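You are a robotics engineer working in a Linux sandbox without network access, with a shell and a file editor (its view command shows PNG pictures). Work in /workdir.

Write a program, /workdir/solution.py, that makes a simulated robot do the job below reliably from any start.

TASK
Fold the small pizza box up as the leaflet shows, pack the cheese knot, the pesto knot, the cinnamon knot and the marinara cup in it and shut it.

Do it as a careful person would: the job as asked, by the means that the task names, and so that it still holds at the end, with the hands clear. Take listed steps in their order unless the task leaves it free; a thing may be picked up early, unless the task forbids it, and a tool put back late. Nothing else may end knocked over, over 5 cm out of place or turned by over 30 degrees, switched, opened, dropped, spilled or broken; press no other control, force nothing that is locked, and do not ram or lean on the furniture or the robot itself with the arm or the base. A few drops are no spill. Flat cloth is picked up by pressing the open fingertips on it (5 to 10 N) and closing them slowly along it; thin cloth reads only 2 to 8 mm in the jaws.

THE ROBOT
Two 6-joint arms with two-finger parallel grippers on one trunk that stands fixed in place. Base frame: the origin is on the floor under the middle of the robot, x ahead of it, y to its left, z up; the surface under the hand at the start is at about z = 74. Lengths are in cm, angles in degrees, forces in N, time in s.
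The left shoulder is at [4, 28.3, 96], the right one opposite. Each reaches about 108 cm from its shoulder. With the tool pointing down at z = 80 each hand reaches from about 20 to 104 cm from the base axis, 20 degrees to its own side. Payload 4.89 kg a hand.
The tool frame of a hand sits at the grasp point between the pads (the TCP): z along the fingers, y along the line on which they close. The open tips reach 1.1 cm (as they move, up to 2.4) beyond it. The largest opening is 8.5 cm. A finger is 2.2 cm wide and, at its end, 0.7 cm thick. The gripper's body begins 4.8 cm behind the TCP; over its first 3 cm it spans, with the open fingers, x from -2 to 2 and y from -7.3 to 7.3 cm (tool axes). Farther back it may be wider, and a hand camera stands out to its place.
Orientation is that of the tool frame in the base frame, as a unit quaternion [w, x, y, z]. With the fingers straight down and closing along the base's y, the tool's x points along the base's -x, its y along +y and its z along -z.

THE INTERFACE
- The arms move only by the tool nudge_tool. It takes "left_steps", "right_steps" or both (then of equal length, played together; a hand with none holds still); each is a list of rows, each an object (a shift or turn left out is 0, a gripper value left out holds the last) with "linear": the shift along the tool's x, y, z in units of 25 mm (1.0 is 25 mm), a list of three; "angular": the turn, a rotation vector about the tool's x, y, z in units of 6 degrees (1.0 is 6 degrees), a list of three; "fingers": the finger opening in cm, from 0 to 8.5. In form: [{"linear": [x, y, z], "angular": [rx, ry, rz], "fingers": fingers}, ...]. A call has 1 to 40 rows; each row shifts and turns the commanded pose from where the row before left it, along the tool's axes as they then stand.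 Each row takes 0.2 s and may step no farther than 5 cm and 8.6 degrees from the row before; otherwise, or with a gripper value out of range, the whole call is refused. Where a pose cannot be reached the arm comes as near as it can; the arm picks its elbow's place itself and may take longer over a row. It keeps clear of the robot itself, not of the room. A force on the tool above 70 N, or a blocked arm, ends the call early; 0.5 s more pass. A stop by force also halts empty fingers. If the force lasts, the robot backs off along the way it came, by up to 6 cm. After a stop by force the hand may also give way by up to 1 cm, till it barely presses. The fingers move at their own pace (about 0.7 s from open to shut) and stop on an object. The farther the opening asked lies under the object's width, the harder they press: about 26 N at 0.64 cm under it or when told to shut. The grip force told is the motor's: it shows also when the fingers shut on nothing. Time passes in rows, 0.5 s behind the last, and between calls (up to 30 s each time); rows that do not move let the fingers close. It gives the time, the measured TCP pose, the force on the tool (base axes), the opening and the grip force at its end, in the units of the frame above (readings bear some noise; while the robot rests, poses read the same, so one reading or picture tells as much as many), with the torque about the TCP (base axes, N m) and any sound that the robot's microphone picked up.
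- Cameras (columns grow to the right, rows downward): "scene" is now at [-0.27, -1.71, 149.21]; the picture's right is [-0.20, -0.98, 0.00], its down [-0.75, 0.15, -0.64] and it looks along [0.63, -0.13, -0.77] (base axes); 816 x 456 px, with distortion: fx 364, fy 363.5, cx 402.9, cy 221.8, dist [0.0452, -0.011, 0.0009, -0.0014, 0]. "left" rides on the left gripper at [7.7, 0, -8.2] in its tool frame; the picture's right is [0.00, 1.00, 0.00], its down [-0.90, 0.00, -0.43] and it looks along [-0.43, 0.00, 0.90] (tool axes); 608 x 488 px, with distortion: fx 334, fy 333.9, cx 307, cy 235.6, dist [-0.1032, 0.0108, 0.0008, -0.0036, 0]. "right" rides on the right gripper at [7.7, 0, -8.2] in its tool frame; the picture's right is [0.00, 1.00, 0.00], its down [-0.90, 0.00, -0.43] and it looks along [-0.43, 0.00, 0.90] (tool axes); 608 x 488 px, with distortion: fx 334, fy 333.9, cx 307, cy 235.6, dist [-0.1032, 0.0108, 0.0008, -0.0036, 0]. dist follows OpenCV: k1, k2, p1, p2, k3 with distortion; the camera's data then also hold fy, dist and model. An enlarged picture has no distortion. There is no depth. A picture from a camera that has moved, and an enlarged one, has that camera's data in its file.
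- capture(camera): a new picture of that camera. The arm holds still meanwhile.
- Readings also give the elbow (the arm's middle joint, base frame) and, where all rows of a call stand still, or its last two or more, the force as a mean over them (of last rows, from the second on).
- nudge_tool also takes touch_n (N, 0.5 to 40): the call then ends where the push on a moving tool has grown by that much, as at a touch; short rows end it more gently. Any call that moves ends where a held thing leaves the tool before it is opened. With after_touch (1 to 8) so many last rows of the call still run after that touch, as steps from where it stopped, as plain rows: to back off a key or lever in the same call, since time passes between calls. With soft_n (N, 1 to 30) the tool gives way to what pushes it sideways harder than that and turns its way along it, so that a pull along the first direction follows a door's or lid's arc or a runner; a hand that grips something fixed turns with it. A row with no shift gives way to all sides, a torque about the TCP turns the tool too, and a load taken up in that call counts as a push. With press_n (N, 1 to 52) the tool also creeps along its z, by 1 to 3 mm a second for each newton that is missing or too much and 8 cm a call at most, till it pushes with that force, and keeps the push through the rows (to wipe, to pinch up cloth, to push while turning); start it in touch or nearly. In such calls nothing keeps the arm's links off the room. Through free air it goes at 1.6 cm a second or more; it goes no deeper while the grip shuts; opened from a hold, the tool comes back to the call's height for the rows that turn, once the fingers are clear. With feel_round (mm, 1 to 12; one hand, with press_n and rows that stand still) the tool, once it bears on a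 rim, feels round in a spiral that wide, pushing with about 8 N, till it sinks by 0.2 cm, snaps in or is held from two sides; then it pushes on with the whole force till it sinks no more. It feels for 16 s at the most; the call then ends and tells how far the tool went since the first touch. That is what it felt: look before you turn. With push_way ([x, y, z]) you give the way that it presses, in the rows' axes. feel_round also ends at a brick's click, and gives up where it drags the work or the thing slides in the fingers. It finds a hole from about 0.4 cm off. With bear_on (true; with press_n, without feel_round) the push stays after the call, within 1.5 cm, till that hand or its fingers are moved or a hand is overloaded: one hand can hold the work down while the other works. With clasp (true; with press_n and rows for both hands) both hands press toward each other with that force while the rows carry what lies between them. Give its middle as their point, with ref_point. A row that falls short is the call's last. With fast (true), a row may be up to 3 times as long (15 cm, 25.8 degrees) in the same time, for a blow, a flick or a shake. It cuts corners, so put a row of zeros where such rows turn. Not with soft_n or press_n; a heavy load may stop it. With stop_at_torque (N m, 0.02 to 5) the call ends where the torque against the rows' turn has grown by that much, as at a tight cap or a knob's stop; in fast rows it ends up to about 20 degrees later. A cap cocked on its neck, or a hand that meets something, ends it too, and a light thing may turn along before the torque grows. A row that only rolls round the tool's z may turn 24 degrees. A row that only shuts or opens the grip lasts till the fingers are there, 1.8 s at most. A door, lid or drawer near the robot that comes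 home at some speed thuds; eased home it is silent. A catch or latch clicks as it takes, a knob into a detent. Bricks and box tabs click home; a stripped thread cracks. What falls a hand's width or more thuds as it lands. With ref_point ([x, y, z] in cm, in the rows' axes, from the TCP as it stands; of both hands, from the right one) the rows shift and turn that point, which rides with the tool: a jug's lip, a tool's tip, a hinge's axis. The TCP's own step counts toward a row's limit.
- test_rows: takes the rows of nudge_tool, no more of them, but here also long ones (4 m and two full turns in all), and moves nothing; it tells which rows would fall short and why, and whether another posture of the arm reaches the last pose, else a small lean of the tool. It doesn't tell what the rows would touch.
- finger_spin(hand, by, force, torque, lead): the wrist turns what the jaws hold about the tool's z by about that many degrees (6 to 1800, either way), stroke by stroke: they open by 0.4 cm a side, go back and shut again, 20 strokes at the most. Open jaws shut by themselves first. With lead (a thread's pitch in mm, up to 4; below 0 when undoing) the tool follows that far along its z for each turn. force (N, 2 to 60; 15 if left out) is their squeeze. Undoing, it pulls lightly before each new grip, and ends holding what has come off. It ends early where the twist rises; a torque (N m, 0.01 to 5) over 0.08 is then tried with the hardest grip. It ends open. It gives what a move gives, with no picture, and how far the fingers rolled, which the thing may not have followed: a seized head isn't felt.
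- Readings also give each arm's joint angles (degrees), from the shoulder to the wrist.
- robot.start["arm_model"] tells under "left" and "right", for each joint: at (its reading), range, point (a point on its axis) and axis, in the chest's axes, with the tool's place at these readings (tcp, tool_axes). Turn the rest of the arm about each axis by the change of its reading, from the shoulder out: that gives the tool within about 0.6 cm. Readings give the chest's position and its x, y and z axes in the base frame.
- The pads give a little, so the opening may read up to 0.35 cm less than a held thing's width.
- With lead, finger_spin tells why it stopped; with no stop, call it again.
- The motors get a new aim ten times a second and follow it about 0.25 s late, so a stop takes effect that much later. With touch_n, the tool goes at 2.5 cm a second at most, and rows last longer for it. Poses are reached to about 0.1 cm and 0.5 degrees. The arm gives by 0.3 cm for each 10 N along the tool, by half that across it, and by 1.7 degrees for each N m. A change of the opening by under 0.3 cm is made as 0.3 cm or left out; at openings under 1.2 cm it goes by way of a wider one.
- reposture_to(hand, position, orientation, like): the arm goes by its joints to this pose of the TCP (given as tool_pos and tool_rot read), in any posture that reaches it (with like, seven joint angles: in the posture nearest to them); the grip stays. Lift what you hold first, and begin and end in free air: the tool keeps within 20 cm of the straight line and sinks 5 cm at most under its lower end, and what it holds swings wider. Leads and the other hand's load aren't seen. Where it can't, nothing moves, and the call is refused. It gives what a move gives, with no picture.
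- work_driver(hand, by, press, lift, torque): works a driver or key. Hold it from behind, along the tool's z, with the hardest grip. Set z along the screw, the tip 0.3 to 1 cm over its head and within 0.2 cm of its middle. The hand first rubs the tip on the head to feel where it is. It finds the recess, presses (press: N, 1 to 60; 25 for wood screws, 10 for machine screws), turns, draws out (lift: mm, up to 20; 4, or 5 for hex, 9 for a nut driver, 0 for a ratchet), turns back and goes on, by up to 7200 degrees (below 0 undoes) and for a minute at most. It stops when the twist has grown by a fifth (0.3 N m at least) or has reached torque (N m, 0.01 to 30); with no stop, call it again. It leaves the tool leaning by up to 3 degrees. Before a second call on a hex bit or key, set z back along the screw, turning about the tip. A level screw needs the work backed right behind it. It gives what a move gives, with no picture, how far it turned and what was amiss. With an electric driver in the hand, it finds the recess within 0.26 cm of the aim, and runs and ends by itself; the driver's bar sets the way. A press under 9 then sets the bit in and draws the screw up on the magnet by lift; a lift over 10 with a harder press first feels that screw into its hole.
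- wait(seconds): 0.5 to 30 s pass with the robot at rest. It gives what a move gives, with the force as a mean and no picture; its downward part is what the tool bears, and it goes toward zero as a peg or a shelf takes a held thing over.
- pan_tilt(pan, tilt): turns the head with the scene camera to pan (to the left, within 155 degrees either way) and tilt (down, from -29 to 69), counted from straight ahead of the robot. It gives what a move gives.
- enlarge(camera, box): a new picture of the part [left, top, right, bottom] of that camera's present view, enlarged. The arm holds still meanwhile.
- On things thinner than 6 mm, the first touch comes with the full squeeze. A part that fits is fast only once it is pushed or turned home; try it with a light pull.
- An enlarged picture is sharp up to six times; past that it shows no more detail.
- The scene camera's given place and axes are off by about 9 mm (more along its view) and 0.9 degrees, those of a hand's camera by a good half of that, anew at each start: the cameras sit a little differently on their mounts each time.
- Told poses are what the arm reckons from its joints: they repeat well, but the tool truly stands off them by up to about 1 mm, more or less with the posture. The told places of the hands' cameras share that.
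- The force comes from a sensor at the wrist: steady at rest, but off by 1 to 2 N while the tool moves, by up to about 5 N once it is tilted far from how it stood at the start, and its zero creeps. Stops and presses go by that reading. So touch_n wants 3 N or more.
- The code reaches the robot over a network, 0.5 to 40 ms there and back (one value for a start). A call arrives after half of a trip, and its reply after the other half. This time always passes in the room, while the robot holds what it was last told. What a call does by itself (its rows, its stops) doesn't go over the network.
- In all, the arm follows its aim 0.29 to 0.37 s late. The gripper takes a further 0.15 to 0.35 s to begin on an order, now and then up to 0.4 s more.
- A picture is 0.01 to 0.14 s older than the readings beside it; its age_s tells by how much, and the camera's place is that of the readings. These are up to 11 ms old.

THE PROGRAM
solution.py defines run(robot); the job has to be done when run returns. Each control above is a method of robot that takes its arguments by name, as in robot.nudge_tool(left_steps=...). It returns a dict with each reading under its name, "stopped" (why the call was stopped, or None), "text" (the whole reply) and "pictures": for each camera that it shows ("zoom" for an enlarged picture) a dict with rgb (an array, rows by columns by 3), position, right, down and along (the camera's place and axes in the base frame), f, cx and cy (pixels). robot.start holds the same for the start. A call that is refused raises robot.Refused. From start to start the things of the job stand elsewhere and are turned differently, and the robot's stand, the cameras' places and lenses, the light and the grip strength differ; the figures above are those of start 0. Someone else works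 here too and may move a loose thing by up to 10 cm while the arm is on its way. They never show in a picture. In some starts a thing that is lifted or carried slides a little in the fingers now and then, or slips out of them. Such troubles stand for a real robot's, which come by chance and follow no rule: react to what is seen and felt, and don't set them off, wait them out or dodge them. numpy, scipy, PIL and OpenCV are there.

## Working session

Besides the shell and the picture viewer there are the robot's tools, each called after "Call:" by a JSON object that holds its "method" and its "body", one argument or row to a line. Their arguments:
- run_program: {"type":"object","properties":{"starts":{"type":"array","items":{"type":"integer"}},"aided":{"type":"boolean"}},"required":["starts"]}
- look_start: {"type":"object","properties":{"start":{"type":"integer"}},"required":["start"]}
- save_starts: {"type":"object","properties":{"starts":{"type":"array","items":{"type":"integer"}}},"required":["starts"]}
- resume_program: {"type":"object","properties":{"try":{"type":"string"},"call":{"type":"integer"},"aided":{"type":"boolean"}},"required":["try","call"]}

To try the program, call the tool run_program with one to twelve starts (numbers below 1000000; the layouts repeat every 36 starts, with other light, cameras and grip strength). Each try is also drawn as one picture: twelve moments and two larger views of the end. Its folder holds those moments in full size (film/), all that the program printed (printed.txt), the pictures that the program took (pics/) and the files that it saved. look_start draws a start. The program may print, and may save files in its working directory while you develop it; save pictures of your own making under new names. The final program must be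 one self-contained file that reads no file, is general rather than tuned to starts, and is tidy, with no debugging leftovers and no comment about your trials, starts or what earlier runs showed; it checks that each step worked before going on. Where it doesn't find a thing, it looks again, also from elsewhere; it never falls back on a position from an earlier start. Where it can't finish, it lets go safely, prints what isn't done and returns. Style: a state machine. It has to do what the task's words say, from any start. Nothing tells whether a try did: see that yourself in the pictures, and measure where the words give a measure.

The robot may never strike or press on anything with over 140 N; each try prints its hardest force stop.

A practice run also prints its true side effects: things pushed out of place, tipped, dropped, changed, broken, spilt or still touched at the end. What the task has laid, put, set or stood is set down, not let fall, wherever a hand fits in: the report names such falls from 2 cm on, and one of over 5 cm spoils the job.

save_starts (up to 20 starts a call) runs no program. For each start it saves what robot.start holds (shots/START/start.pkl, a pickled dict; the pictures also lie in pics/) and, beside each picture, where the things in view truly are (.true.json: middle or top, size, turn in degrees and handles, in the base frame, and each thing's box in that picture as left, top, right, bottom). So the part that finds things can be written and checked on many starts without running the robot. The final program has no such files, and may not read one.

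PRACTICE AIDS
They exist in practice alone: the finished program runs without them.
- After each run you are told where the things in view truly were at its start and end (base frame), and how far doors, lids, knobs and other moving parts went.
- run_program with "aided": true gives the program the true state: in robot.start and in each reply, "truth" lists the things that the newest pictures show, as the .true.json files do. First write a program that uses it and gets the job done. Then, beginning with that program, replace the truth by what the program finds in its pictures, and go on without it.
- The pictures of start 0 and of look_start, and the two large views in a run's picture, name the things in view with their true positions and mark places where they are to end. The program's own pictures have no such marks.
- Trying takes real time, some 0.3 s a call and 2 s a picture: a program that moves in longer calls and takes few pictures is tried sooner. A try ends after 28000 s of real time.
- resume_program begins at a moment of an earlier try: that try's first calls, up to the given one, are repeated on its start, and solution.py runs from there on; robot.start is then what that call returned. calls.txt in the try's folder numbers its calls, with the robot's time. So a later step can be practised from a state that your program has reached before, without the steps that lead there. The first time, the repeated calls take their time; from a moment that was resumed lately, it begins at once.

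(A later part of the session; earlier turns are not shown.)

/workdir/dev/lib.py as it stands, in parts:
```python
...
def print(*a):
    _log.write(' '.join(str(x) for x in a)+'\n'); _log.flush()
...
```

```bash
cd /workdir; cat dev/plan.py
```

```text
OTHER={'left':'right','right':'left'}
DOWN=A([[-1.,0,0],[0,1,0],[0,0,-1]])
def down(yaw,lean=0,toward=0):
    """tool x along yaw, body leaning by lean toward azimuth `toward`"""
    R=rot(UP,yaw+180)@DOWN
    return rot([-np.sin(np.radians(toward)),np.cos(np.radians(toward)),0],lean)@R
def low(R):
    return 1.1*abs(R[2,0])+0.7*abs(R[2,1])
class Job(Bot):
    def __init__(s,robot):
        super().__init__(robot)
        s.arm={h:Arm(h,MODEL,[0,42*(1 if h=='left' else -1),96]) for h in OTHER}
        s.leaf=None; s.holding=None; s.ceiling=9
    def locate(s): s.o,s.B=s.box()
    def W(s,p): return s.o+A(p,float)@s.B.T
    def q(s,h): return s.arm[h].ik(*s.cmd[h])[0]
    def pose(s,tip,R):
        R=s.B@R; return s.W(tip)-R[:,2]*TIP,R
    def room(s,balls):
        g=(balls[...,4:,2]-RAD[4:]-74-1).min(-1)+2
        if s.leaf is not None:
            c,Rl,half=s.leaf
            d=np.linalg.norm(np.maximum(np.abs((balls-c)@Rl)-half,0),axis=-1)-RAD
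            g=np.minimum(g,d.min(-1))
        return g
    def rate(s,h,poses):
        q,m=s.arm[h].slack(A([p[0] for p in poses]),A([p[1] for p in poses]))
        b=s.arm[h].balls(q)
        return min(m.min(),s.room(b).min(),-9 if np.ptp(q[:,5])>200 else 9),b
    def choose(s,works,holds,hands=('left','right')):
        """works: list (one per stroke) of variants [(cost,[(tip,R)..])]; holds: [(cost,tip,R)]"""
        best=None
        for h in hands:
            H=[]
            for c,tip,R in holds:
                m,b=s.rate(OTHER[h],[s.pose(tip,R),s.pose(A(tip)+[0,0,10],R)])
                if m>0: H.append((min(m,5)-c,tip,R,b[0],c))
            if not H: continue
            HB=A([x[3] for x in H]); score=A([x[0]+x[4] for x in H]); cost=A([x[4] for x in H]); pick=[]
            for variants in works:
                S=[]
                for c,path in variants:
                    m,b=s.rate(h,[s.pose(*p) for p in path[::max(1,len(path)//4)]+path[-1:]]+[s.pose(A(path[k][0])+[0,0,9],path[k][1]) for k in(0,-1)])
                    S.append(np.minimum(min(m,5),gap(b[:,None],HB).min(0)-1)-c if m>0 else np.full(len(H),m-c))
                S=A(S); pick.append(S.argmax(0)); score=np.minimum(score,S.max(0))
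            i=(score-cost).argmax()
            if best is None or score[i]-cost[i]>best[0]: best=(score[i]-cost[i],h,H[i][1:3],[v[p[i]][1] for v,p in zip(works,pick)])
        print('choose',best[0],best[1],'hold',best[2][0],'z',best[2][1][:,2],'x',best[2][1][:,0],'work',[(p[0][1][:,2],p[0][1][:,0]) for p in best[3]])
        return best[1:]
    def home(s,h):
        k=s.arm[h].side; return A([45,34*k,108.]),DOWN
    def travel(s,h,goal,fingers=None):
        s.sync(h); arm=s.arm[h]; q0=s.q(h); q1=arm.ik(*goal)[0]; other=s.arm[OTHER[h]].balls(s.q(OTHER[h]))
        (p0,R0),(p1,R1)=s.cmd[h],goal[:2]
        J=lambda p,R:arm.ik(p,R)[0]
        hm=J(*s.home(h)); routes=[[q0,q1]]
        for dz in(6,12,20):
            routes.append([q0,J(p0+UP*dz,R0),J(p1+UP*dz,R1),q1])
        for k in(.3,.6,1):
            mid=(q0+q1)/2; routes.append([q0,mid+(np.r_[hm[:5],mid[5]]-mid)*k,q1])
            routes.append([q0,q0+(np.r_[hm[:5],q0[5]]-q0)*k,q1+(np.r_[hm[:5],q1[5]]-q1)*k,q1])
        best=None
        for i,r in enumerate(routes):
            Q=np.concatenate([np.linspace(a,b,2+int(np.abs(b-a).max()/2)) for a,b in zip(r,r[1:])])
            b=arm.balls(Q); floor=(b[:,:,2]-RAD).min(-1)
            g=min(gap(b,other).min()-1,s.room(b).min(),floor.min()-min(floor[0],floor[-1],74+s.ceiling)+3.5,3)-0.02*i
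            if best is None or g>best[0]: best=(g,Q,i)
        P,R,_=arm.fk(best[1]); way=[]; last=s.cmd[h]
        for k in range(1,len(P)):
            if k==len(P)-1 or np.linalg.norm(P[k+1]-last[0])>4.5 or Rot.from_matrix(last[1].T@R[k+1]).magnitude()>np.radians(8):
                last=(P[k],R[k]); way.append(last+(fingers,))
        way[-1]=(p1,R1,fingers)
        return s.go(**{h:way},step=4.8,turn=8.4,tag=f'travel r{best[2]} g{best[0]:.1f}')
    def sync(s,h): s.cmd[h]=s.meas(h)
    def rise(s,h,z=12):
        p,R=s.cmd[h]; dz=74+z-(p+R[:,2]*TIP)[2]
        while dz>0.3 and s.arm[h].slack(p+UP*dz,R)[1]<0.3: dz-=0.5
        if dz>0.3: s.go(**{h:[(p+UP*dz,R)]},tag='rise')
    def park(s,h):
        if s.holding==h: s.release()
        s.rise(h); s.travel(h,s.home(h))
    def release(s):
        if s.holding:
            h=s.holding; s.holding=None; s.sync(h); p,R=s.cmd[h]
            s.go(**{h:[(p+UP*3,R)]},step=1,tag='release'); s.sync(h); s.rise(h)
    def hold(s,h,tip,R,force):
        s.release(); s.rise(OTHER[h]); s.rise(h)
        if gap(s.arm[h].balls(s.arm[h].ik(*s.pose(A(tip)+[0,0,5],R))[0]),s.arm[OTHER[h]].balls(s.q(OTHER[h])))<6: s.park(OTHER[h])
        tip=A(tip,float)+UP*low(R)
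        s.travel(h,s.pose(tip+[0,0,11],R),0)
        s.sync(h); s.go(**{h:[s.pose(tip+[0,0,1.0],R)]})
        s.go(**{h:[s.pose(tip-[0,0,1.0],R)]},touch_n=4,step=0.3,tag='touch')
        s.go(**{h:[s.cmd[h]]},hold=6,press_n=force,bear_on=True,push_way=list(R.T@-UP),tag='press')
        s.holding=h
    def rep(s,h,tag=''):
        p,R=s.meas(h); o,B=s.box()
        print('   ##',tag,'tip',B.T@(p+R[:,2]*TIP-o),'F',B.T@(s.force(h)-s.F0),s.angles())
MODEL={'point':[[6,0,0],[0,0,0],[0,0,0],[0,0,0],[39.2,0,0]],'range':[[-170,170],[-95,112],[0,0],[2,164],[-66,273],[-170,170],[-175,175]]}
def holds(points,z=0.3,leans=(25,40,50),azs=range(0,360,30),spin=(0,90,180,270)):
    out=[]
    for p in points:
        for lean in leans:
            for az in azs:
                for k in spin:
                    out.append((0.02*lean,(p[0],p[1],z),down(az+k,lean,az)))
    return out
def flapwork(hinge,out,w,top,yaws=(0,180)):
    """variants of a stroke on a flat panel: hinge point, outward azimuth, width, final angle"""
    e=A([np.cos(np.radians(out)),np.sin(np.radians(out)),0]); h=A([*hinge,0.]); V=[]
    for k in yaws:
        R=down(out+k)
        V.append((0,[(h+e*(w*np.cos(a)+1.1)+UP*w*np.sin(a),R) for a in np.radians([-0,60,top])]))
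    return V
def foldflap(s,h,R,hinge,out,w,top,force=22,lift=36,over=True,push=1.1):
    e=A([np.cos(np.radians(out)),np.sin(np.radians(out)),0]); h0=A([*hinge,0.]); half=1.1*abs(R[:,0]@e)+0.7*abs(R[:,1]@e)
    dz=0
    at=lambda xi,z:s.pose(h0+e*(xi+half)+UP*(z+dz),R)
    s.rise(h); s.travel(h,at(w+1,8),0)
    s.sync(h); s.go(**{h:[at(w+0.8,0.5)]},hold=2); s.F0=s.force(h); s.sync(h)
    s.go(**{h:[at(w+0.8,-0.3)]},step=0.4,hold=1); s.rep(h,'table')
    p,Rm=s.meas(h); dz=(p+Rm[:,2]*TIP)[2]-74; E=s.B@e
    for k in range(3):
        s.go(**{h:[at(w+0.4,0.0)]*(k==0)+[at(w-push,0.0)]},step=0.4,hold=2); s.rep(h,'push')
        N=(s.force(h)-s.F0)@E
        if N>force-3: break
        push+=(force-N)/22
    zs=np.cumsum(np.minimum(0.08*1.18**np.arange(40),0.45)); zs=zs[zs<w*np.sin(np.radians(lift))]
    s.go(**{h:[at(np.sqrt(w*w-z*z)-push,z) for z in zs]},step=1); s.rep(h,'lift')
    z=zs[-1]
    if not over: z=4.5; s.go(**{h:[at(7.7,z)]},step=0.3,hold=3); s.rep(h,'curl')
    s.go(**{h:[at(w+0.6,z),at(w+0.6,0.15)]},step=1.5,hold=0); s.rep(h,'off')
    if not over: return
    s.locate(); way=[at(w-0.6,0.1)]
    for a in np.radians(np.linspace(10,top,26)):
        r=w-1.2; k=max(0,1-a/1.0)
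        way.append(at(w*np.cos(a)+0.15*np.sin(a)-0.8*k,max(0.1,w*np.sin(a)-1.2+0.6*k)) if a<np.pi/2 else at(r*np.cos(a)+0.15*np.sin(a),0.15+r*np.sin(a)-0.15*np.cos(a)))
    s.go(**{h:way},step=1); s.rep(h,'over'); s.call('wait',seconds=4); s.rep(h,'over')
    s.go(**{h:way[:-14:-3]+[at(w*0.6,w)]},step=1.5); s.rep(h,'back')
    s.rise(h)
def earwork(sx,sy,top=160):
    V=[]
    for k in(0,90,180,270):
        R=down(k); path=[]
        for a in np.radians(np.r_[-50,np.linspace(-30,top,19)]):
            e=A([-sx*np.sin(a),sy*np.cos(a),0]); n=A([sx*np.cos(a),sy*np.sin(a),0])
            half=0.15+1.1*abs(R[:,0]@n)+0.7*abs(R[:,1]@n)
            c=A([sx*9.15,sy*9.35,2.2])
            path.append((c+e*3.8+n*(half+max(0,-a)*2.5),R))
        V.append((0,path))
    return V

def drag(s,h,tip,R,shift):
    s.hold(h,tip,R,8); s.holding=None; p,Rm=s.cmd[h]
    s.go(**{h:[(p+A(shift),Rm)]},step=1.5,press_n=8,push_way=list(Rm.T@-UP),tag='press'); s.F0=0; s.rep(h,'drag')
    s.holding=h; s.release(); s.locate()
def sides(s):
    for sx in(1,-1):
        s.locate()
        h,hold,(path,)=s.choose([flapwork((9.15*sx,0),90-90*sx,5.1,134)],holds([(-2*sx,y) for y in(-4,0,4)],leans=(20,30),spin=(180,)))
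        s.hold(OTHER[h],*hold,45); s.locate()
        foldflap(s,h,path[0][1],(9.15*sx,0),90-90*sx,5.1,166)
def ears(s):
    for sy in(1,-1):
        s.locate()
        h,hold,paths=s.choose([earwork(sx,sy,158 if sy<0 else 150) for sx in(1,-1)],holds([(0,-y*sy) for y in(0,3,6)],leans=(20,30),spin=(180,)))
        s.hold(OTHER[h],*hold,20); s.locate()
        for path in paths:
            s.rise(h); s.travel(h,s.pose(path[0][0]+UP*8,path[0][1]),0); s.F0=s.force(h); s.sync(h)
            s.go(**{h:[s.pose(*p) for p in path]},step=2,hold=14 if sy<0 else 4);s.rep(h,'ear')
            s.go(**{h:[s.pose(*p) for p in path[:6:-2]]},step=2)
            s.rise(h); s.rep(h,'up')

def inner(phi,r):
    a=np.radians(phi); H=A([0,-9.65+.75*np.sin(a/2),5.2+.75*np.cos(a/2)])
    return H+r*A([0,np.sin(a),np.cos(a)])+0.15*A([0,-np.cos(a),np.sin(a)])
def front1(s):
    s.locate(); Y=A([0,1.,0])
    work=[(0,[(A([0,-21.5,0]),down(k)),(A([0,-10.5,9]),down(k)),(A([0,-6.5,6]),down(k+d)),(A([0,-8.5,2]),down(k+d))]) for k in(90,270) for d in(90,-90)]
    h,hold,(path,)=s.choose([work],holds([(x,y) for x in(-2,0,2) for y in (4,6,7.5)],leans=(20,30),spin=(180,)))
    if not s.holding: s.hold(OTHER[h],*hold,35)
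    s.locate(); R=path[0][1]
    foldflap(s,h,R,(0,-9.65),-90,10.5,0,force=12,lift=20,over=False,push=0.55)
    s.locate(); at=lambda p:s.pose(p,R); w=10.5
    way=[]
    for a in np.radians(np.arange(6,91,4)):
        k=max(0,1-a/1.2)
        way.append(at([0,-9.65-w*np.cos(a)-0.15*np.sin(a)-1.1+0.8*k,min(8.2,w*np.sin(a)-2.3+1.3*k)]))
    s.go(**{h:way[:10]},step=1.5); s.rep(h,'42')
    s.go(**{h:way[10:]},step=1.5); s.rep(h,'90')
    for a,b in((10,30),(40,60),(70,90)):
        s.go(**{h:[at(inner(f,3.3)-Y*1.1*np.cos(np.radians(f))) for f in range(a,b+1,10)]},step=1); s.rep(h,'phi%d'%b)
    R=path[-1][1]
    s.go(**{h:[s.pose([0,-5.6,5.7],R)]},turn=8); s.rep(h,'spin')
    return h,R
def front2(s,h,R):
    at=lambda y,z,op:s.pose([0,y-op/2,z],R)+(op,)
    s.go(**{h:[at(-5.9,5.7,op) for op in(1.3,2.3,3.3,4.3,5.2)]},hold=3); s.rep(h,'open')
    s.go(**{h:[at(-5.9,4.3,5.2)]},step=0.5); s.rep(h,'down')
    for y,z,op in((-5.9,4.0,4.2),(-6.2,3.0,3.7),(-7.0,2.6,2.9),(-7.9,2.5,2.0)):
        s.go(**{h:[at(y,z,op)]},hold=2); s.rep(h,'shut op %.1f'%s.last[h+'_opening'])
    s.go(**{h:[at(-9.27,2.5,0)]},hold=6); s.rep(h,'squeeze op %.1f'%s.last[h+'_opening'])
def carry(s,h,o1,yaw1):
    s.locate(); p,R=s.cmd[h]; B1=rot(UP,yaw1); D=B1@s.B.T
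    s.go(**{h:[(A([*o1,74.])+D@(p-s.o),D@R)]},step=1.5,turn=3,hold=1); s.rep(h,'carried')
    s.go(**{h:[s.cmd[h]+(3,)]},hold=4); s.rep(h,'let')
    s.rise(h); s.rep(h,'up'); s.locate()
def lidparts(s):
    for hinge,out,w,pts in(((8.65,25.5),0,4.3,[(-2,y) for y in(20,24,28)]),((-8.65,25.5),180,4.3,[(2,y) for y in(20,24,28)]),((0,33.1),90,4.25,[(0,20),(0,24)])):
        s.locate()
        h,hold,(path,)=s.choose([flapwork(hinge,out,w,150)],holds(pts,leans=(20,30,40),spin=(180,)))
        s.hold(OTHER[h],*hold,45); s.locate()
        foldflap(s,h,path[0][1],hinge,out,w,124 if out==90 else 160)
def tipext(w): return float(np.interp(w,[2,3.5,5,6.5,7.5,8.5],[2.37,2.28,2.08,1.72,1.42,1.05]))
def pinch(s,R,lam,y,z,extra=0,x=0):
    l=np.radians(lam); u=A([0,np.cos(l),-np.sin(l)]); a=A([0,np.sin(l),np.cos(l)])
    P=A([x,y,z]); w=(P-A([x,-9.8,5.35]))@u
    return s.W(P-u*w/2+a*tipext(w)),s.B@rot([1,0,0],-lam)@R,max(0,w-extra)
def front3(s,h,R):
    at=lambda y,z,op:s.pose([0,y-op/2,z],R)+(op,)
    s.go(**{h:[at(-5.9,5.7,op) for op in(1.3,2.3,3.3,4.3,5.2)]},hold=3); s.rep(h,'open')
    s.go(**{h:[at(-5.9,4.3,5.2)]},step=0.5); s.rep(h,'down')
    for y,z,op in((-5.9,4.0,4.2),(-6.2,3.0,3.7),(-7.0,2.6,2.9)):
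        s.go(**{h:[at(y,z,op)]},hold=2); s.rep(h,'shut op %.1f'%s.last[h+'_opening'])
    s.park(OTHER[h]); s.locate()
    for lam,y,z in((8,-7.0,2.3),(16,-6.9,1.8),(24,-6.9,1.3),(30,-7.0,1.05)):
        s.go(**{h:[pinch(s,R,lam,y,z)]},turn=3,hold=2); s.rep(h,'tilt op %.1f gf %.1f'%(s.last[h+'_opening'],s.last[h+'_grasp_force']))
    for y in(-7.7,-8.4,-9.3):
        s.go(**{h:[pinch(s,R,30,y,1.05,0.7)]},hold=4); s.rep(h,'squeeze op %.1f gf %.1f'%(s.last[h+'_opening'],s.last[h+'_grasp_force']))
def front4(s,h,R):
    s.go(**{h:[s.cmd[h][:2]+(5,)]},hold=3); s.locate()
    s.go(**{h:[s.pose([0,-9.15,6.5],R)+(5,)]},turn=6,step=1)
    s.go(**{h:[s.cmd[h]+(0,)]},hold=3); s.rep(h,'above')
    s.go(**{h:[s.pose([0,-9.15,4.1],R)]},step=0.5,hold=2); s.rep(h,'press')
    s.go(**{h:[s.pose([0,-9.25,6.5],R)]}); s.go(**{h:[s.cmd[h]+(3,)]},hold=3); s.rep(h,'up')
    s.go(**{h:[s.pose([0,-9.25,3.0],R)]}); s.go(**{h:[s.cmd[h]+(0,)]},hold=4); s.rep(h,'pinch op %.1f'%s.last[h+'_opening'])
def corner(b,l,r=18.35):
    b,T=np.radians([b,b+l]); return A([0,9.65+5.1*np.cos(b)+r*np.cos(T),0.15+5.1*np.sin(b)+r*np.sin(T)])
def best(s,h,variants):
    sc=[s.rate(h,[s.pose(*p[:2]) for p in v])[0] for v in variants]; print('best',np.round(sc,1)); return variants[int(np.argmax(sc))]
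def ears2(s):
    s.locate(); sy=1
    h,hold,paths=s.choose([earwork(sx,sy,166) for sx in(1,-1)],holds([(0,-y*sy) for y in(0,2)],leans=(20,30),spin=(180,)))
    s.hold(OTHER[h],*hold,20); s.locate()
    for path in paths:
        path=path[8:]
        s.rise(h); s.travel(h,s.pose(path[0][0]+UP*8,path[0][1]),0); s.F0=s.force(h); s.sync(h)
        s.go(**{h:[s.pose(*p) for p in path]},step=2,hold=14);s.rep(h,'ear')
        s.go(**{h:[s.pose(*p) for p in path[::-2]]},step=2)
        s.rise(h); s.rep(h,'up')

def raise_lid(s,h):
    s.locate(); X=[1,0,0]
    s.hold(OTHER[h],(0,-1,0.3),down(90,30,-90),20); s.locate()
    V=[]
    for k in(0,180):
        V.append([(corner(.62*T,.38*T)+rot(X,min(T,.62*T))@A([0,0,1.8]),rot(X,.62*T)@down(k)) for T in np.linspace(0,65,14)])
    path=best(s,h,V); tip,R=path[0]
    s.rise(h); s.travel(h,s.pose(tip+[0,.7,9],R),4.5); s.sync(h); s.F0=s.force(h)
    s.go(**{h:[s.pose(tip+[0,.7,0],R)]}); s.go(**{h:[s.pose(tip,R)+(0,)]},hold=4); s.rep(h,'pinch %.1f'%s.last[h+'_opening'])
    s.go(**{h:[s.pose(*p) for p in path]},hold=3); s.rep(h,'lifted')
    s.go(**{h:[s.pose(*p) for p in path[:4:-1]]}); s.rep(h,'lowered')
    s.go(**{h:[s.cmd[h]+(4,)]},hold=3); s.rep(h,'let')
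    p,R=s.cmd[h]; s.go(**{h:[(p-R[:,2]*5,R)]}); s.rep(h,'off')
    R=down(90); Y=A([0,1.,0])
    s.travel(h,s.pose([0,35.5,17],R),0); s.sync(h)
    s.go(**{h:[s.pose([0,35.5,3.5],R)]}); s.rep(h,'behind')
    for Ts in((17,24,32),(40,50,60),(70,80,90)):
        s.go(**{h:[s.pose(corner(.58*T,.42*T)+Y*1.25-UP*2.9,R) for T in Ts]},step=1.5); s.rep(h,'T%d'%Ts[-1])
    R=down(90,35,90)
    s.go(**{h:[s.pose([0,y,z],R) for y,z in((13.9,18),(13.4,10),(12.6,6),(10.6,4.5))]},step=1.5,hold=5); s.rep(h,'held')
    s.go(**{h:[s.pose([0,14,5],R),s.pose([0,24,12],R),s.pose([0,26,26],R)]},step=2); s.rep(h,'out')
    s.release(); s.park(OTHER[h]); s.park(h); s.rep(h,'rest')
def shut(s,h):
    s.locate(); g=OTHER[h]; Y=A([0,1.,0])
    Rg=down(-90,25,-90); c,n=np.cos(np.radians(25)),np.sin(np.radians(25))
    tip=A([0,-9.3,5.6]); edge=lambda y,z:s.pose(A([0,y-1.1*c,z-1.1*n]),Rg)
    s.travel(g,s.pose(tip+UP*8,Rg),0); s.sync(g); s.go(**{g:[s.pose(tip+UP*.8,Rg)]})
    s.go(**{g:[s.pose(tip-UP*1,Rg)]},touch_n=4,step=0.3,tag='touch'); s.F0=0; s.rep(g,'holder'); s.locate()
    s.go(**{g:[(s.cmd[g][0]-UP*.5,s.cmd[g][1])]}); s.rep(g,'holder')
    R=down(90); s.travel(h,s.pose([0,35.5,22],R),0); s.sync(h); s.go(**{h:[s.pose([0,35.5,0.6],R)]}); s.F0=s.force(h); s.rep(h,'behind')
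    def arc(T):
        c=corner(T,0); return s.pose(c+Y*1.25-UP*min(c[2]-.5,np.interp(T,[10,45,90],[3.5,2.8,3.8])),R)
    for Ts in((9,14,20,26,32),(40,50,60),(70,80,90)):
        s.go(**{h:[arc(T) for T in Ts]},step=1.5); s.rep(h,'T%d'%Ts[-1])
    def at(T,r=None):
        b=90; lean=np.interp(T,[90,130],[0,20]); t=np.radians(T)
        r=r or np.interp(T,[100,150],[15.5,9.5]); R=down(90,lean,90)
        return s.pose(corner(b,T-b,r)+0.15*A([0,np.sin(t),-np.cos(t)])+1.1*R[:,0]*np.clip((180-lean-T)/4,-1,1),R)
    s.go(**{h:[at(T) for T in(100,110,120,128)]},step=1); s.rep(h,'T128')
    s.go(**{g:[edge(-8.6,7.5),edge(-12.3,8.0)]}); s.rep(g,'ready')
    for Ts in((135,140),(145,150),(155,160,164)):
        s.go(**{h:[at(T) for T in Ts]},step=1); s.rep(h,'T%d'%Ts[-1])
    for y in(-9.5,-8.5,-7.6):
        s.go(**{g:[edge(y,8.0)]},step=0.7); s.rep(g,'tuck')
    s.go(**{h:[at(T) for T in(166,168,170,172)],g:[edge(-7.6-.15*k,8-.38*k) for k in(1,2,3,4)]}); s.rep(h,'T172')
    s.go(**{g:[edge(-11,7),edge(-16,14)]}); s.rep(h,'alone')
    s.go(**{h:[at(180),at(185)]},step=0.4,hold=4); s.rep(h,'home')
    s.go(**{h:[at(165)]},step=0.5,hold=2); s.rep(h,'eased')
    s.rise(h,25); s.rep(h,'free'); s.park(g); s.park(h); s.call('wait',seconds=10); s.rep(h,'rest')
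    s.call('enlarge',camera='scene',box=[300,150,560,290]); s.rep(h,'rest')
```

```bash
cd /workdir; cat dev/e10.py; cat dev/vis.py; cat dev/last.sh; cat dev/mk.sh; cat dev/tv.py; ls runs | tail -20; ls runs/038_start2 runs/038_start2/pics; cat runs/038_start2/log.txt | cut -c1-220
```

```text
import pickle
def run(robot):
    s=Job(robot); s.locate(); s.F0=0; data=[]
    def shot(c,tag):
        r=s.call('capture',camera=c); data.append((tag,c,{k:v for k,v in r.items() if k!='text'},dict(s.T)))
    way={}
    for h in OTHER:
        k=s.arm[h].side; way[h]=[(A([34,56*k,112.]),rot(UP,28*k)@DOWN,0)]
    s.go(**way,step=4,hold=2); shot('scene','parked')
    def lookpose(h,target,d,yaws):
        best=None
        for yaw in yaws:
            for lean in(0,15,30,45):
                v=s.arm[h].base-target; R=down(yaw,lean,np.degrees(np.arctan2(v[1],v[0])))
                p=target-R@A([-.19,0,.98])*d-R@A([7.7,0,-8.2])
                if s.arm[h].slack(p,R)[1]>1.5:
                    if best is None or lean<best[0]: best=(lean,p,R)
                    break
        return best and best[1:]
    yaw=s.T['small pizza box']['yaw']; s.ceiling=28
    for h in('right','left'):
        for tgt,d,yaws in(((0,7,0),42,[yaw]),((0,7,0),42,[yaw+180]),((0,0,0),42,[yaw+90,yaw-90])):
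            g=lookpose(h,s.W(tgt),d,yaws)
            if g: s.travel(h,g); s.go(**{h:[s.cmd[h]]},hold=1); shot(h,'blank')
        if h=='left':
            g=lookpose(h,A(s.T['order tray']['centre']),30,[0,90,180,270]); s.travel(h,g); s.go(**{h:[s.cmd[h]]},hold=1); shot(h,'tray')
        k=s.arm[h].side; s.travel(h,(A([34,56*k,112.]),rot(UP,28*k)@DOWN))
    pickle.dump(data,open('data.pkl','wb'))
    h='right'; s.ceiling=9
    for op,force,shift,turn in((6,10,(0,4,0),0),(6,10,(0,0,0),-12),(6,6,(0,-4,0),12),(3,10,(0,3,0),-10)):
        s.locate(); R=s.B@down(0); R=max((R,s.B@down(180)),key=lambda R:s.arm[h].slack(s.W((0,4,3)),R)[1]-abs(s.arm[h].ik(s.W((0,4,3)),R)[0][5])/50)
        p=s.W((0,4,0.3+tipext(op)))
        if s.cmd[h][0][2]>90: s.travel(h,(p+UP*8,R),op)
        s.sync(h); s.go(**{h:[(p+UP*1,R,op)]},hold=3); s.go(**{h:[(p-UP,R)]},touch_n=4,step=.3,tag='touch')
        s.go(**{h:[s.cmd[h]]},hold=3,press_n=force); s.rep(h,'pressed op %.1f'%s.last[h+'_opening']); p,R=s.cmd[h]
        s.go(**{h:[(p+A(shift),rot(UP,turn)@R)]},step=.6,turn=1.5,press_n=force,hold=1); s.rep(h,f'drag {shift} {turn} op %.1f'%s.last[h+'_opening'])
        p,R=s.cmd[h]; s.go(**{h:[(p+UP*3,R)]})
import numpy as np, cv2, pickle, json
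def project(pic,P):
    P=np.asarray(P,float); d=P-np.asarray(pic['position'])
    z=d@np.asarray(pic['along']); z=np.where(z>1e-3,z,1e-3)
    x=d@np.asarray(pic['right'])/z; y=d@np.asarray(pic['down'])/z
    if 'dist' in pic:
        k1,k2,p1,p2,k3=pic['dist']; r2=x*x+y*y; g=1+r2*(k1+r2*(k2+r2*k3))
        bad=r2>2.5
        x,y=x*g+2*p1*x*y+p2*(r2+2*x*x), y*g+p1*(r2+2*y*y)+2*p2*x*y
        x=np.where(bad,1e3,x)
    return np.stack([pic['cx']+pic['f']*x,pic['cy']+pic.get('fy',pic['f'])*y],-1)
def topview(pic,x0,x1,y0,y1,res,z=74):
    xs=np.arange(x1,x0,-res); ys=np.arange(y1,y0,-res)
    X,Y=np.meshgrid(xs,ys,indexing='ij')
    uv=project(pic,np.stack([X,Y,np.full_like(X,z)],-1)).astype(np.float32)
    return cv2.remap(pic['rgb'],uv[...,0],uv[...,1],cv2.INTER_LINEAR)
def truth(s):
    T={}
    for c in ['scene','left','right']:
        for t in json.load(open(f'/workdir/shots/{s}/pics/000_{c}.true.json'))['things']: T[t['name']]=t
    return T
def start(s): return pickle.load(open(f'/workdir/shots/{s}/start.pkl','rb'))
def loadpic(path):
    from PIL import Image
    d=json.load(open(path[:-4]+'.json')); d={k:(np.array(v) if isinstance(v,list) else v) for k,v in d.items()}
    d['rgb']=np.array(Image.open(path).convert('RGB')); return d
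#!/bin/bash
d=$(ls -d /workdir/runs/$1* | tail -1); echo $d; cat $d/printed.txt
python3 - $d/log.txt <<'Q'
import sys,re
n=0
for l in open(sys.argv[1]):
    l=l.rstrip()
    m=re.match(r'\[(\d+)\].*err=\[(.*?)\] ([\d.]+)deg',l)
    if m:
        n=m.group(1)
        if 'STOP' not in l or ' touch ' in l: continue
    l=re.sub(r'(, )?\b[A-Z]+=-?0\b','',l); l=re.sub(r' +',' ',l).replace(' tilt 0','').replace('box [','[').replace(', 74.1]',']').replace(' ##','').replace('| ,','|').replace(', ',' ')
    print((f'[{n}]' if l.startswith(' ') else '')+l[:230])
Q
#!/bin/bash
cd /workdir/dev; cat "$@" > ../solution.py; python3 -m py_compile ../solution.py && echo ok
from vis import *
from PIL import Image
res=0.5
for k in range(2):
    tiles=[]
    for s in range(18*k,18*k+18):
        d=start(s); T=truth(s)
        im=topview(d['pictures']['scene'],0,135,-115,65,res).copy()
        px=lambda x,y:(int((65-y)/res),int((135-x)/res))
        cv2.circle(im,px(6,42),int(92/res),(0,255,255),1); cv2.circle(im,px(6,-42),int(92/res),(255,0,255),1)
        b=T['small pizza box']; a=np.radians(b['yaw']); R=np.array([[np.cos(a),-np.sin(a)],[np.sin(a),np.cos(a)]])
        for rect in ([(-14.3,-20.5),(14.3,-20.5),(14.3,37.5),(-14.3,37.5)],[(-9,-9.6),(9,-9.6),(9,9.6),(-9,9.6)]):
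            cv2.polylines(im,[np.array([px(*(R@p+b['centre'][:2])) for p in np.array(rect)])],True,(255,255,0),1)
        cv2.putText(im,str(s),(5,20),0,0.7,(255,255,255),2)
        tiles.append(im)
    tiles+= [tiles[0]*0]*2
    Image.fromarray(np.vstack([np.hstack(tiles[i*5:i*5+5]) for i in range(4)])).save(f'/workdir/pics/tv{k}.png')
024_start13
025_start13
026_start13
027_start13
028_start13
029_start13
030_start13
031_start13
032_start13
033_start13
034_start13
035_start13
036_start13
037_start13
038_start2
038_start23
038_start25
038_start29
038_start3
038_start31
runs/038_start2:
calls.txt
data.pkl
film
film.png
log.txt
pics
printed.txt
solution.py

runs/038_start2/pics:
000_left.json
000_left.png
000_right.json
000_right.png
000_scene.json
000_scene.png
002_scene.json
002_scene.png
005_right.json
005_right.png
009_right.json
009_right.png
013_right.json
013_right.png
019_left.json
019_left.png
023_left.json
023_left.png
027_left.json
027_left.png
030_left.json
030_left.png
[1] t=4.3  left p=[ 33.95  55.96 111.98] err=[-0.05 -0.04 -0.02] 0.2deg F=[ 0.3  0.4 -0.8] op=0.0 gf=31.3 
[1] t=4.3  right p=[ 33.97 -56.   111.99] err=[-0.03  0.   -0.01] 0.4deg F=[ 0.1  0.2 -0.6] op=0.0 gf=31.6 
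[3] t=7.5 travel r0 g3.0 right p=[ 52.83 -73.53 106.86] err=[-0.04 -0.12 -0.1 ] 0.5deg F=[0.1 0.2 0.5] op=0.0 gf=31.4 
[4] t=8.6  right p=[ 52.81 -73.52 106.86] err=[-0.06 -0.11 -0.1 ] 0.5deg F=[0.  0.1 0.1] op=0.0 gf=31.2 
[6] t=14.0 travel r0 g3.0 right p=[ 53.2  -73.02 106.85] err=[-0.08  0.01 -0.11] 0.4deg F=[-0.1  0.2  0. ] op=0.0 gf=31.6 
[7] t=15.1  right p=[ 53.2  -73.02 106.85] err=[-0.08  0.01 -0.11] 0.4deg F=[0.1 0.  0. ] op=0.0 gf=31.7 
[9] t=18.2 travel r0 g3.0 right p=[ 48.16 -67.84 106.93] err=[ 0.05  0.06 -0.03] 0.1deg F=[ 0.5  0.3 -0.1] op=0.0 gf=31.3 
[10] t=19.3  right p=[ 48.17 -67.84 106.93] err=[ 0.06  0.06 -0.03] 0.2deg F=[0.6 0.  0. ] op=0.0 gf=31.4 
[12] t=21.0 travel r0 g3.0 right p=[ 34.03 -56.05 112.05] err=[ 0.03 -0.05  0.05] 0.1deg F=[0.2 0.4 0.3] op=0.0 gf=31.6 
[14] t=31.9 travel r0 g3.0 left p=[ 44.06 -51.77  96.88] err=[ 0.02  0.04 -0.5 ] 0.4deg F=[ 0.5  1.1 -1.7] op=0.0 gf=32.0 
[15] t=32.9  left p=[ 44.06 -51.76  96.86] err=[ 0.02  0.05 -0.52] 0.4deg F=[ 0.3  1.2 -2. ] op=0.0 gf=31.3 
[17] t=38.3 travel r0 g3.0 left p=[ 44.42 -51.57  97.16] err=[-0.06 -0.09 -0.08] 0.5deg F=[ 0.   0.5 -2.1] op=0.0 gf=31.1 
[18] t=39.4  left p=[ 44.43 -51.57  97.15] err=[-0.05 -0.09 -0.09] 0.4deg F=[ 0.1  0.7 -2.3] op=0.0 gf=31.9 
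[20] t=42.5 travel r0 g3.0 left p=[ 40.14 -46.46  97.57] err=[0.03 0.02 0.08] 0.3deg F=[ 0.3  0.4 -2.4] op=0.0 gf=31.2 
[21] t=43.6  left p=[ 40.13 -46.46  97.56] err=[0.02 0.02 0.07] 0.2deg F=[ 0.2  0.8 -2.6] op=0.0 gf=31.9 
[23] t=46.2 travel r0 g3.0 left p=[ 51.48 -15.01  95.77] err=[-0.12  0.09 -0.03] 0.3deg F=[-0.5  0.2 -0.5] op=0.0 gf=31.5 
[24] t=47.3  left p=[ 51.47 -15.03  95.77] err=[-0.13  0.07 -0.03] 0.3deg F=[-0.3  0.1 -0.9] op=0.0 gf=31.7 
[26] t=53.8 travel r0 g3.0 left p=[ 33.6   55.74 112.29] err=[-0.4  -0.26  0.29] 0.5deg F=[-0.6  0.9 -0.7] op=0.0 gf=31.4 
[27] t=57.6 travel r0 g3.0 right p=[ 51.   -71.06  84.2 ] err=[-0.03 -0.03  0.06] 0.1deg F=[0.7 0.7 0.5] op=6.04 gf=0.0 
[28] t=59.5  right p=[ 51.11 -70.99  77.15] err=[0.08 0.04 0.01] 0.2deg F=[0.2 0.4 0.2] op=6.04 gf=0.0 
[29] t=61.2 touch right p=[ 51.09 -71.02  76.16] err=[0.06 0.01 1.02] 0.2deg F=[0.7 0.4 0.9] op=6.04 gf=0.6 STOP stopped in row 6 (right hand): the force on the tool changed by as muc
[30] t=63.4  right p=[ 51.09 -71.02  76.13] err=[ 0.    0.   -0.03] 0.1deg F=[ 0.8  1.3 10.1] op=6.08 gf=2.3 
   ## pressed op 6.1 tip [-0.05  4.04 -0.24] F [-1.47 -0.41 10.1 ] box [48.3, -68.1, 74.1] -137.0 tilt 0 | BW=0, FW=-0, LBE=0, LFE=-0, LS=0, L=-0, RBE=0, RFE=-0, RS=0, WT=-0
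[31] t=65.6  right p=[ 51.06 -67.2   76.09] err=[-0.03 -0.18 -0.04] 0.6deg F=[ 0.  -3.6 11. ] op=6.12 gf=2.8 
   ## drag (0, 4, 0) 0 op 6.1 tip [-0.33  3.31 -0.28] F [ 2.31  2.76 11.  ] box [48.7, -64.9, 74.1] -140.0 tilt 0 | BW=0, FW=0, LBE=0, LFE=0, LS=0, L=-0, RBE=0, RFE=0, RS=0, WT=0
[32] t=66.4  right p=[ 51.08 -67.04  78.62] err=[ 0.02  0.16 -0.47] 0.7deg F=[ 0.8  0.5 -0.2] op=6.04 gf=0.0 STOP stopped in row 1 (right hand): the held thing left the tool; the comma
[33] t=73.7  right p=[ 51.21 -67.97  77.15] err=[-0.06 -0.01  0.01] 0.2deg F=[ 0.4  0.2 -0.1] op=6.04 gf=0.2 
[34] t=75.4 touch right p=[ 51.28 -67.99  76.17] err=[ 0.01 -0.03  1.03] 0.2deg F=[0.5 0.5 0.8] op=6.04 gf=0.3 STOP stopped in row 6 (right hand): the force on the tool changed by as muc
[35] t=76.9  right p=[ 51.29 -68.01  76.13] err=[ 0.01 -0.02 -0.04] 0.2deg F=[-0.8  1.2  9.8] op=6.08 gf=2.3 
   ## pressed op 6.1 tip [ 0.02  4.05 -0.24] F [-0.16 -1.43  9.8 ] box [48.7, -64.9, 74.1] -140.0 tilt 0 | BW=0, FW=0, LBE=0, LFE=0, LS=0, L=-0, RBE=0, RFE=0, RS=0, WT=0
[36] t=79.4  right p=[ 51.28 -68.04  76.13] err=[-0.01 -0.03  0.  ] 0.4deg F=[-2.5 -0.9  9.5] op=6.08 gf=2.2 
   ## drag (0, 0, 0) -12 op 6.1 tip [ 0.05  4.07 -0.24] F [ 2.49 -0.92  9.5 ] box [48.7, -64.9, 74.1] -140.0 tilt 0 | BW=0, FW=0, LBE=0, LFE=0, LS=0, L=-0, RBE=0, RFE=0, RS=0, WT=0
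[37] t=80.3  right p=[ 51.25 -67.99  78.81] err=[-0.03  0.05 -0.32] 0.5deg F=[0.5 0.3 0. ] op=6.04 gf=0.0 
[38] t=82.2  right p=[ 51.31 -67.94  77.1 ] err=[ 0.04  0.02 -0.04] 0.4deg F=[0.6 1.  0.5] op=6.04 gf=0.1 
[39] t=83.8 touch right p=[ 51.32 -67.95  76.18] err=[0.05 0.01 1.04] 0.4deg F=[0.5 0.9 1.9] op=6.04 gf=0.1 STOP stopped in row 6 (right hand): the force on the tool changed by as muc
[40] t=85.3  right p=[ 51.33 -67.95  76.16] err=[ 0.01  0.   -0.02] 0.0deg F=[0.1 1.1 5.5] op=6.04 gf=0.3 
   ## pressed op 6.0 tip [-0.05  4.03 -0.21] F [-0.78 -0.78  5.5 ] box [48.7, -64.9, 74.1] -140.0 tilt 0 | BW=0, FW=0, LBE=0, LFE=0, LS=0, L=-0, RBE=0, RFE=0, RS=0, WT=0
[41] t=87.8  right p=[ 51.32 -71.91  76.17] err=[-0.01  0.04  0.01] 0.5deg F=[1.4 2.6 5.1] op=6.04 gf=0.7 
   ## drag (0, -4, 0) 12 op 6.0 tip [ 0.58  5.2  -0.2 ] F [-2.8  -0.95  5.1 ] box [48.2, -67.7, 74.1] -137.0 tilt 0 | BW=0, FW=0, LBE=0, LFE=0, LS=0, L=-0, RBE=0, RFE=0, RS=0, WT=0
[42] t=88.7  right p=[ 51.25 -71.93  78.97] err=[-0.07 -0.02 -0.2 ] 0.2deg F=[0.5 0.6 0.2] op=6.04 gf=0.0 
[43] t=92.2  right p=[ 51.24 -71.22  78.23] err=[ 0.31 -0.59  0.62] 94.8deg F=[0.2 0.  0.2] op=3.04 gf=0.1 
     ['right hand out of reach, approached as far as the arm can: row 14 (row 14: joint 6 at its end (1 is at the shoulder); short by 0.2 cm and 6.0 degrees)']
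[44] t=94.3 touch right p=[ 51.24 -71.24  76.64] err=[ 0.31 -0.61  1.03] 95.0deg F=[0.8 0.4 1.1] op=3.04 gf=0.0 STOP stopped in row 7 (right hand): the force on the tool changed by as muc
[45] t=95.8  right p=[ 51.25 -71.24  76.62] err=[ 0.01  0.   -0.02] 0.0deg F=[-0.9  1.8  9.9] op=3.04 gf=0.8 
   ## pressed op 3.0 tip [0.18 4.67 0.25] F [-0.57 -1.93  9.9 ] box [48.2, -67.7, 74.1] -137.0 tilt 0 | BW=0, FW=0, LBE=0, LFE=0, LS=0, L=-0, RBE=0, RFE=0, RS=0, WT=0
[46] t=98.1  right p=[ 51.25 -68.35  76.61] err=[ 0.   -0.11 -0.01] 0.5deg F=[ 0.5 -2.   9.5] op=3.04 gf=0.8 
   ## drag (0, 3, 0) -10 op 3.0 tip [-0.15  4.33  0.24] F [0.93 1.84 9.5 ] box [48.3, -65.2, 74.1] -139.0 tilt 0 | BW=0, FW=0, LBE=0, LFE=0, LS=0, L=-0, RBE=0, RFE=0, RS=0, WT=0
[47] t=99.0  right p=[ 51.27 -68.2   79.16] err=[ 0.02  0.15 -0.45] 0.0deg F=[ 0.4  0.3 -0.2] op=3.04 gf=0.1 
```

```bash
cd /workdir; for s in 3 31 23 25 29; do echo == $s; grep -E '##|out of reach' runs/038_start$s/log.txt | sed -E 's/\| .*//' | cut -c1-150; done
cat > dev/m1.py <<'E'
import pickle, numpy as np, cv2, sys
from PIL import Image
sys.path.insert(0,'/workdir/dev')
from vis import *
tiles=[]
for s in (2,3,31,23,25,29):
    D=pickle.load(open(f'/workdir/runs/038_start{s}/data.pkl','rb'))
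    tiles.append(D[0][2]['pictures']['scene']['rgb'])
    print(s,[(t,c) for t,c,_,_ in D])
Image.fromarray(np.vstack([np.hstack(tiles[i*2:i*2+2]) for i in range(3)])).save('/workdir/pics/parked.png')
print({k:(v if k!='rgb' else v.shape) for k,v in D[0][2]['pictures']['scene'].items()})
E
python3 dev/m1.py
```

```text
== 3
   ## pressed op 5.9 tip [-0.04  4.03 -0.21] F [ 2.05 -0.81 12.2 ] box [47.9, -57.4, 74.1] 162.0 tilt 0 
   ## drag (0, 4, 0) 0 op 5.8 tip [ 0.02  3.86 -0.15] F [ 1.74 -0.49  3.8 ] box [47.9, -55.6, 74.1] 162.0 tilt 0 
   ## pressed op 6.1 tip [-0.05  4.   -0.27] F [ 2.09 -0.27 11.5 ] box [47.9, -55.6, 74.1] 162.0 tilt 0 
   ## drag (0, 0, 0) -12 op 6.1 tip [-0.11  4.03 -0.27] F [-0.44  0.38  9.8 ] box [47.9, -55.6, 74.1] 162.0 tilt 0 
   ## pressed op 6.0 tip [-0.02  4.   -0.24] F [-0.16 -0.47  5.7 ] box [47.9, -55.6, 74.1] 162.0 tilt 0 
   ## drag (0, -4, 0) 12 op 6.0 tip [-0.39  5.26 -0.26] F [ 1.23 -2.26  5.9 ] box [47.6, -58.1, 74.1] 165.0 tilt 0 
   ## pressed op 3.0 tip [-0.08  4.06  0.23] F [ 1.44 -0.75  8.9 ] box [47.6, -58.1, 74.1] 165.0 tilt 0 
   ## drag (0, 3, 0) -10 op 3.0 tip [0.04 3.42 0.23] F [-1.29  3.89  9.2 ] box [47.7, -56.0, 74.1] 163.0 tilt 0 
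== 31
   ## pressed op 6.0 tip [-0.03  4.03 -0.25] F [ 0.84 -0.74  8.6 ] box [39.2, -57.2, 74.1] 158.0 tilt 0 
   ## drag (0, 4, 0) 0 op 6.1 tip [ 0.05  3.28 -0.28] F [-1.7   2.87  9.  ] box [39.0, -54.2, 74.1] 158.0 tilt 0 
   ## pressed op 6.1 tip [ 0.    4.05 -0.25] F [ 1.8  -0.46  8.9 ] box [39.0, -54.2, 74.1] 158.0 tilt 0 
   ## drag (0, 0, 0) -12 op 6.1 tip [-0.11  4.11 -0.26] F [0.38 1.45 9.8 ] box [39.0, -54.2, 74.1] 158.0 tilt 0 
   ## pressed op 6.0 tip [-0.12  4.02 -0.24] F [ 0.89 -0.07  5.8 ] box [39.0, -54.2, 74.1] 158.0 tilt 0 
   ## drag (0, -4, 0) 12 op 6.0 tip [-0.54  5.35 -0.24] F [ 1.45 -2.36  5.4 ] box [38.8, -56.7, 74.1] 161.0 tilt 0 
   ## pressed op 3.0 tip [-0.04  3.99  0.22] F [ 1.14 -0.24 11.2 ] box [38.8, -56.7, 74.1] 161.0 tilt 0 
   ## drag (0, 3, 0) -10 op 3.0 tip [0.05 3.31 0.19] F [-1.6   3.89  9.3 ] box [38.8, -54.6, 74.1] 159.0 tilt 0 
== 23
   ## pressed op 6.1 tip [-0.01  4.07 -0.21] F [ 2.28 -0.01  9.8 ] box [68.5, -23.8, 74.1] 165.0 tilt 0 
   ## drag (0, 4, 0) 0 op 6.2 tip [ 0.11  3.21 -0.23] F [-1.2  3.3 10. ] box [68.5, -20.8, 74.1] 165.0 tilt 0 
   ## pressed op 6.1 tip [-0.    3.95 -0.2 ] F [1.23 0.43 9.9 ] box [68.5, -20.8, 74.1] 165.0 tilt 0 
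   ## drag (0, 0, 0) -12 op 6.1 tip [-0.11  4.   -0.2 ] F [-1.46  0.44 11.  ] box [68.5, -20.8, 74.1] 165.0 tilt 0 
   ## pressed op 6.0 tip [-0.02  4.   -0.17] F [1.15 0.72 6.1 ] box [68.5, -20.8, 74.1] 165.0 tilt 0 
   ## drag (0, -4, 0) 12 op 6.1 tip [-0.35  5.44 -0.21] F [ 0.74 -3.01  5.9 ] box [68.3, -23.2, 74.1] 168.0 tilt 0 
   ## pressed op 3.0 tip [-0.02  3.98  0.26] F [-0.19  1.39  8.5 ] box [68.3, -23.2, 74.1] 168.0 tilt 0 
   ## drag (0, 3, 0) -10 op 3.1 tip [0.   3.18 0.28] F [-2.01  3.93  8.8 ] box [68.3, -21.1, 74.1] 166.0 tilt 0 
== 25
   ## pressed op 6.1 tip [-0.01  3.95 -0.29] F [2.35 0.32 9.1 ] box [81.5, -0.8, 74.1] -160.0 tilt 0 
   ## drag (0, 4, 0) 0 op 6.1 tip [-0.23  2.81 -0.3 ] F [1.8  4.35 8.6 ] box [81.7, 1.9, 74.1] -160.0 tilt 0 
   ## pressed op 6.1 tip [-0.01  4.   -0.29] F [ 3.61  0.28 10.1 ] box [81.7, 1.9, 74.1] -160.0 tilt 0 
   ## drag (0, 0, 0) -12 op 6.1 tip [-0.09  4.06 -0.31] F [-0.39  0.68  9.5 ] box [81.7, 1.9, 74.1] -160.0 tilt 0 
   ## pressed op 6.0 tip [ 0.01  4.04 -0.27] F [1.5  0.62 5.8 ] box [81.7, 1.9, 74.1] -160.0 tilt 0 
   ## drag (0, -4, 0) 12 op 6.1 tip [ 0.44  5.6  -0.27] F [ 0.92 -2.07  7.2 ] box [81.5, -0.4, 74.1] -159.0 tilt 0 
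   ## pressed op 3.0 tip [-0.03  3.98  0.19] F [ 3.3   0.23 10.8 ] box [81.5, -0.4, 74.1] -159.0 tilt 0 
   ## drag (0, 3, 0) -10 op 3.1 tip [-0.15  3.21  0.21] F [ 2.22  3.99 10.8 ] box [81.8, 1.7, 74.1] -161.0 tilt 0 
== 29
   ## pressed op 6.0 tip [ 0.07  3.97 -0.12] F [-0.64  0.19 11.1 ] box [86.1, -20.6, 74.1] 43.0 tilt 0 
   ## drag (0, 4, 0) 0 op 5.9 tip [ 0.05  4.23 -0.07] F [0.82 0.74 2.1 ] box [86.4, -18.8, 74.1] 43.0 tilt 0 
   ## pressed op 6.0 tip [ 0.02  3.91 -0.14] F [-4.75  0.33 11.4 ] box [86.4, -18.8, 74.1] 43.0 tilt 0 
   ## drag (0, 0, 0) -12 op 6.0 tip [ 0.1   3.87 -0.14] F [ 0.46 -1.12  9.9 ] box [86.4, -18.8, 74.1] 43.0 tilt 0 
   ## pressed op 5.9 tip [-0.02  3.99 -0.13] F [-1.95  0.99  6.1 ] box [86.4, -18.8, 74.1] 43.0 tilt 0 
   ## drag (0, -4, 0) 12 op 5.9 tip [-0.45  3.07 -0.1 ] F [1.13 1.56 5.3 ] box [86.2, -21.7, 74.1] 45.0 tilt 0 
   ## pressed op 3.0 tip [-0.01  3.96  0.31] F [-2.83  1.84 10.1 ] box [86.2, -21.7, 74.1] 45.0 tilt 0 
   ## drag (0, 3, 0) -10 op 3.0 tip [0.36 4.73 0.31] F [-4.22 -1.49 11.6 ] box [86.5, -19.7, 74.1] 44.0 tilt 0 
2 [('parked', 'scene'), ('blank', 'right'), ('blank', 'right'), ('blank', 'right'), ('blank', 'left'), ('blank', 'left'), ('blank', 'left'), ('tray', 'left')]
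3 [('parked', 'scene'), ('blank', 'right'), ('blank', 'right'), ('blank', 'right'), ('blank', 'left'), ('blank', 'left'), ('blank', 'left'), ('tray', 'left')]
31 [('parked', 'scene'), ('blank', 'right'), ('blank', 'right'), ('blank', 'right'), ('blank', 'left'), ('blank', 'left'), ('blank', 'left'), ('tray', 'left')]
23 [('parked', 'scene'), ('blank', 'right'), ('blank', 'right'), ('blank', 'right'), ('blank', 'left'), ('blank', 'left'), ('blank', 'left'), ('tray', 'left')]
25 [('parked', 'scene'), ('blank', 'right'), ('blank', 'right'), ('blank', 'left'), ('blank', 'left'), ('blank', 'left'), ('tray', 'left')]
29 [('parked', 'scene'), ('blank', 'right'), ('blank', 'right'), ('blank', 'right'), ('blank', 'left'), ('blank', 'left'), ('blank', 'left'), ('tray', 'left')]
{'position': array([ -0.38,   0.85, 148.9 ]), 'right': array([ 0.1025, -0.9947,  0.    ]), 'down': array([-0.7869, -0.0811, -0.6118]), 'along': array([ 0.6086,  0.0627, -0.791 ]), 'f': 304.2, 'cx': 402.9, 'cy': 221.8, 'fy': 303.8, 'dist': array([ 0.0452, -0.011 ,  0.0009, -0.0014,  0.    ]), 'model': 'radial', 'age_s': 0.116, 'rgb': (456, 816, 3)}
```

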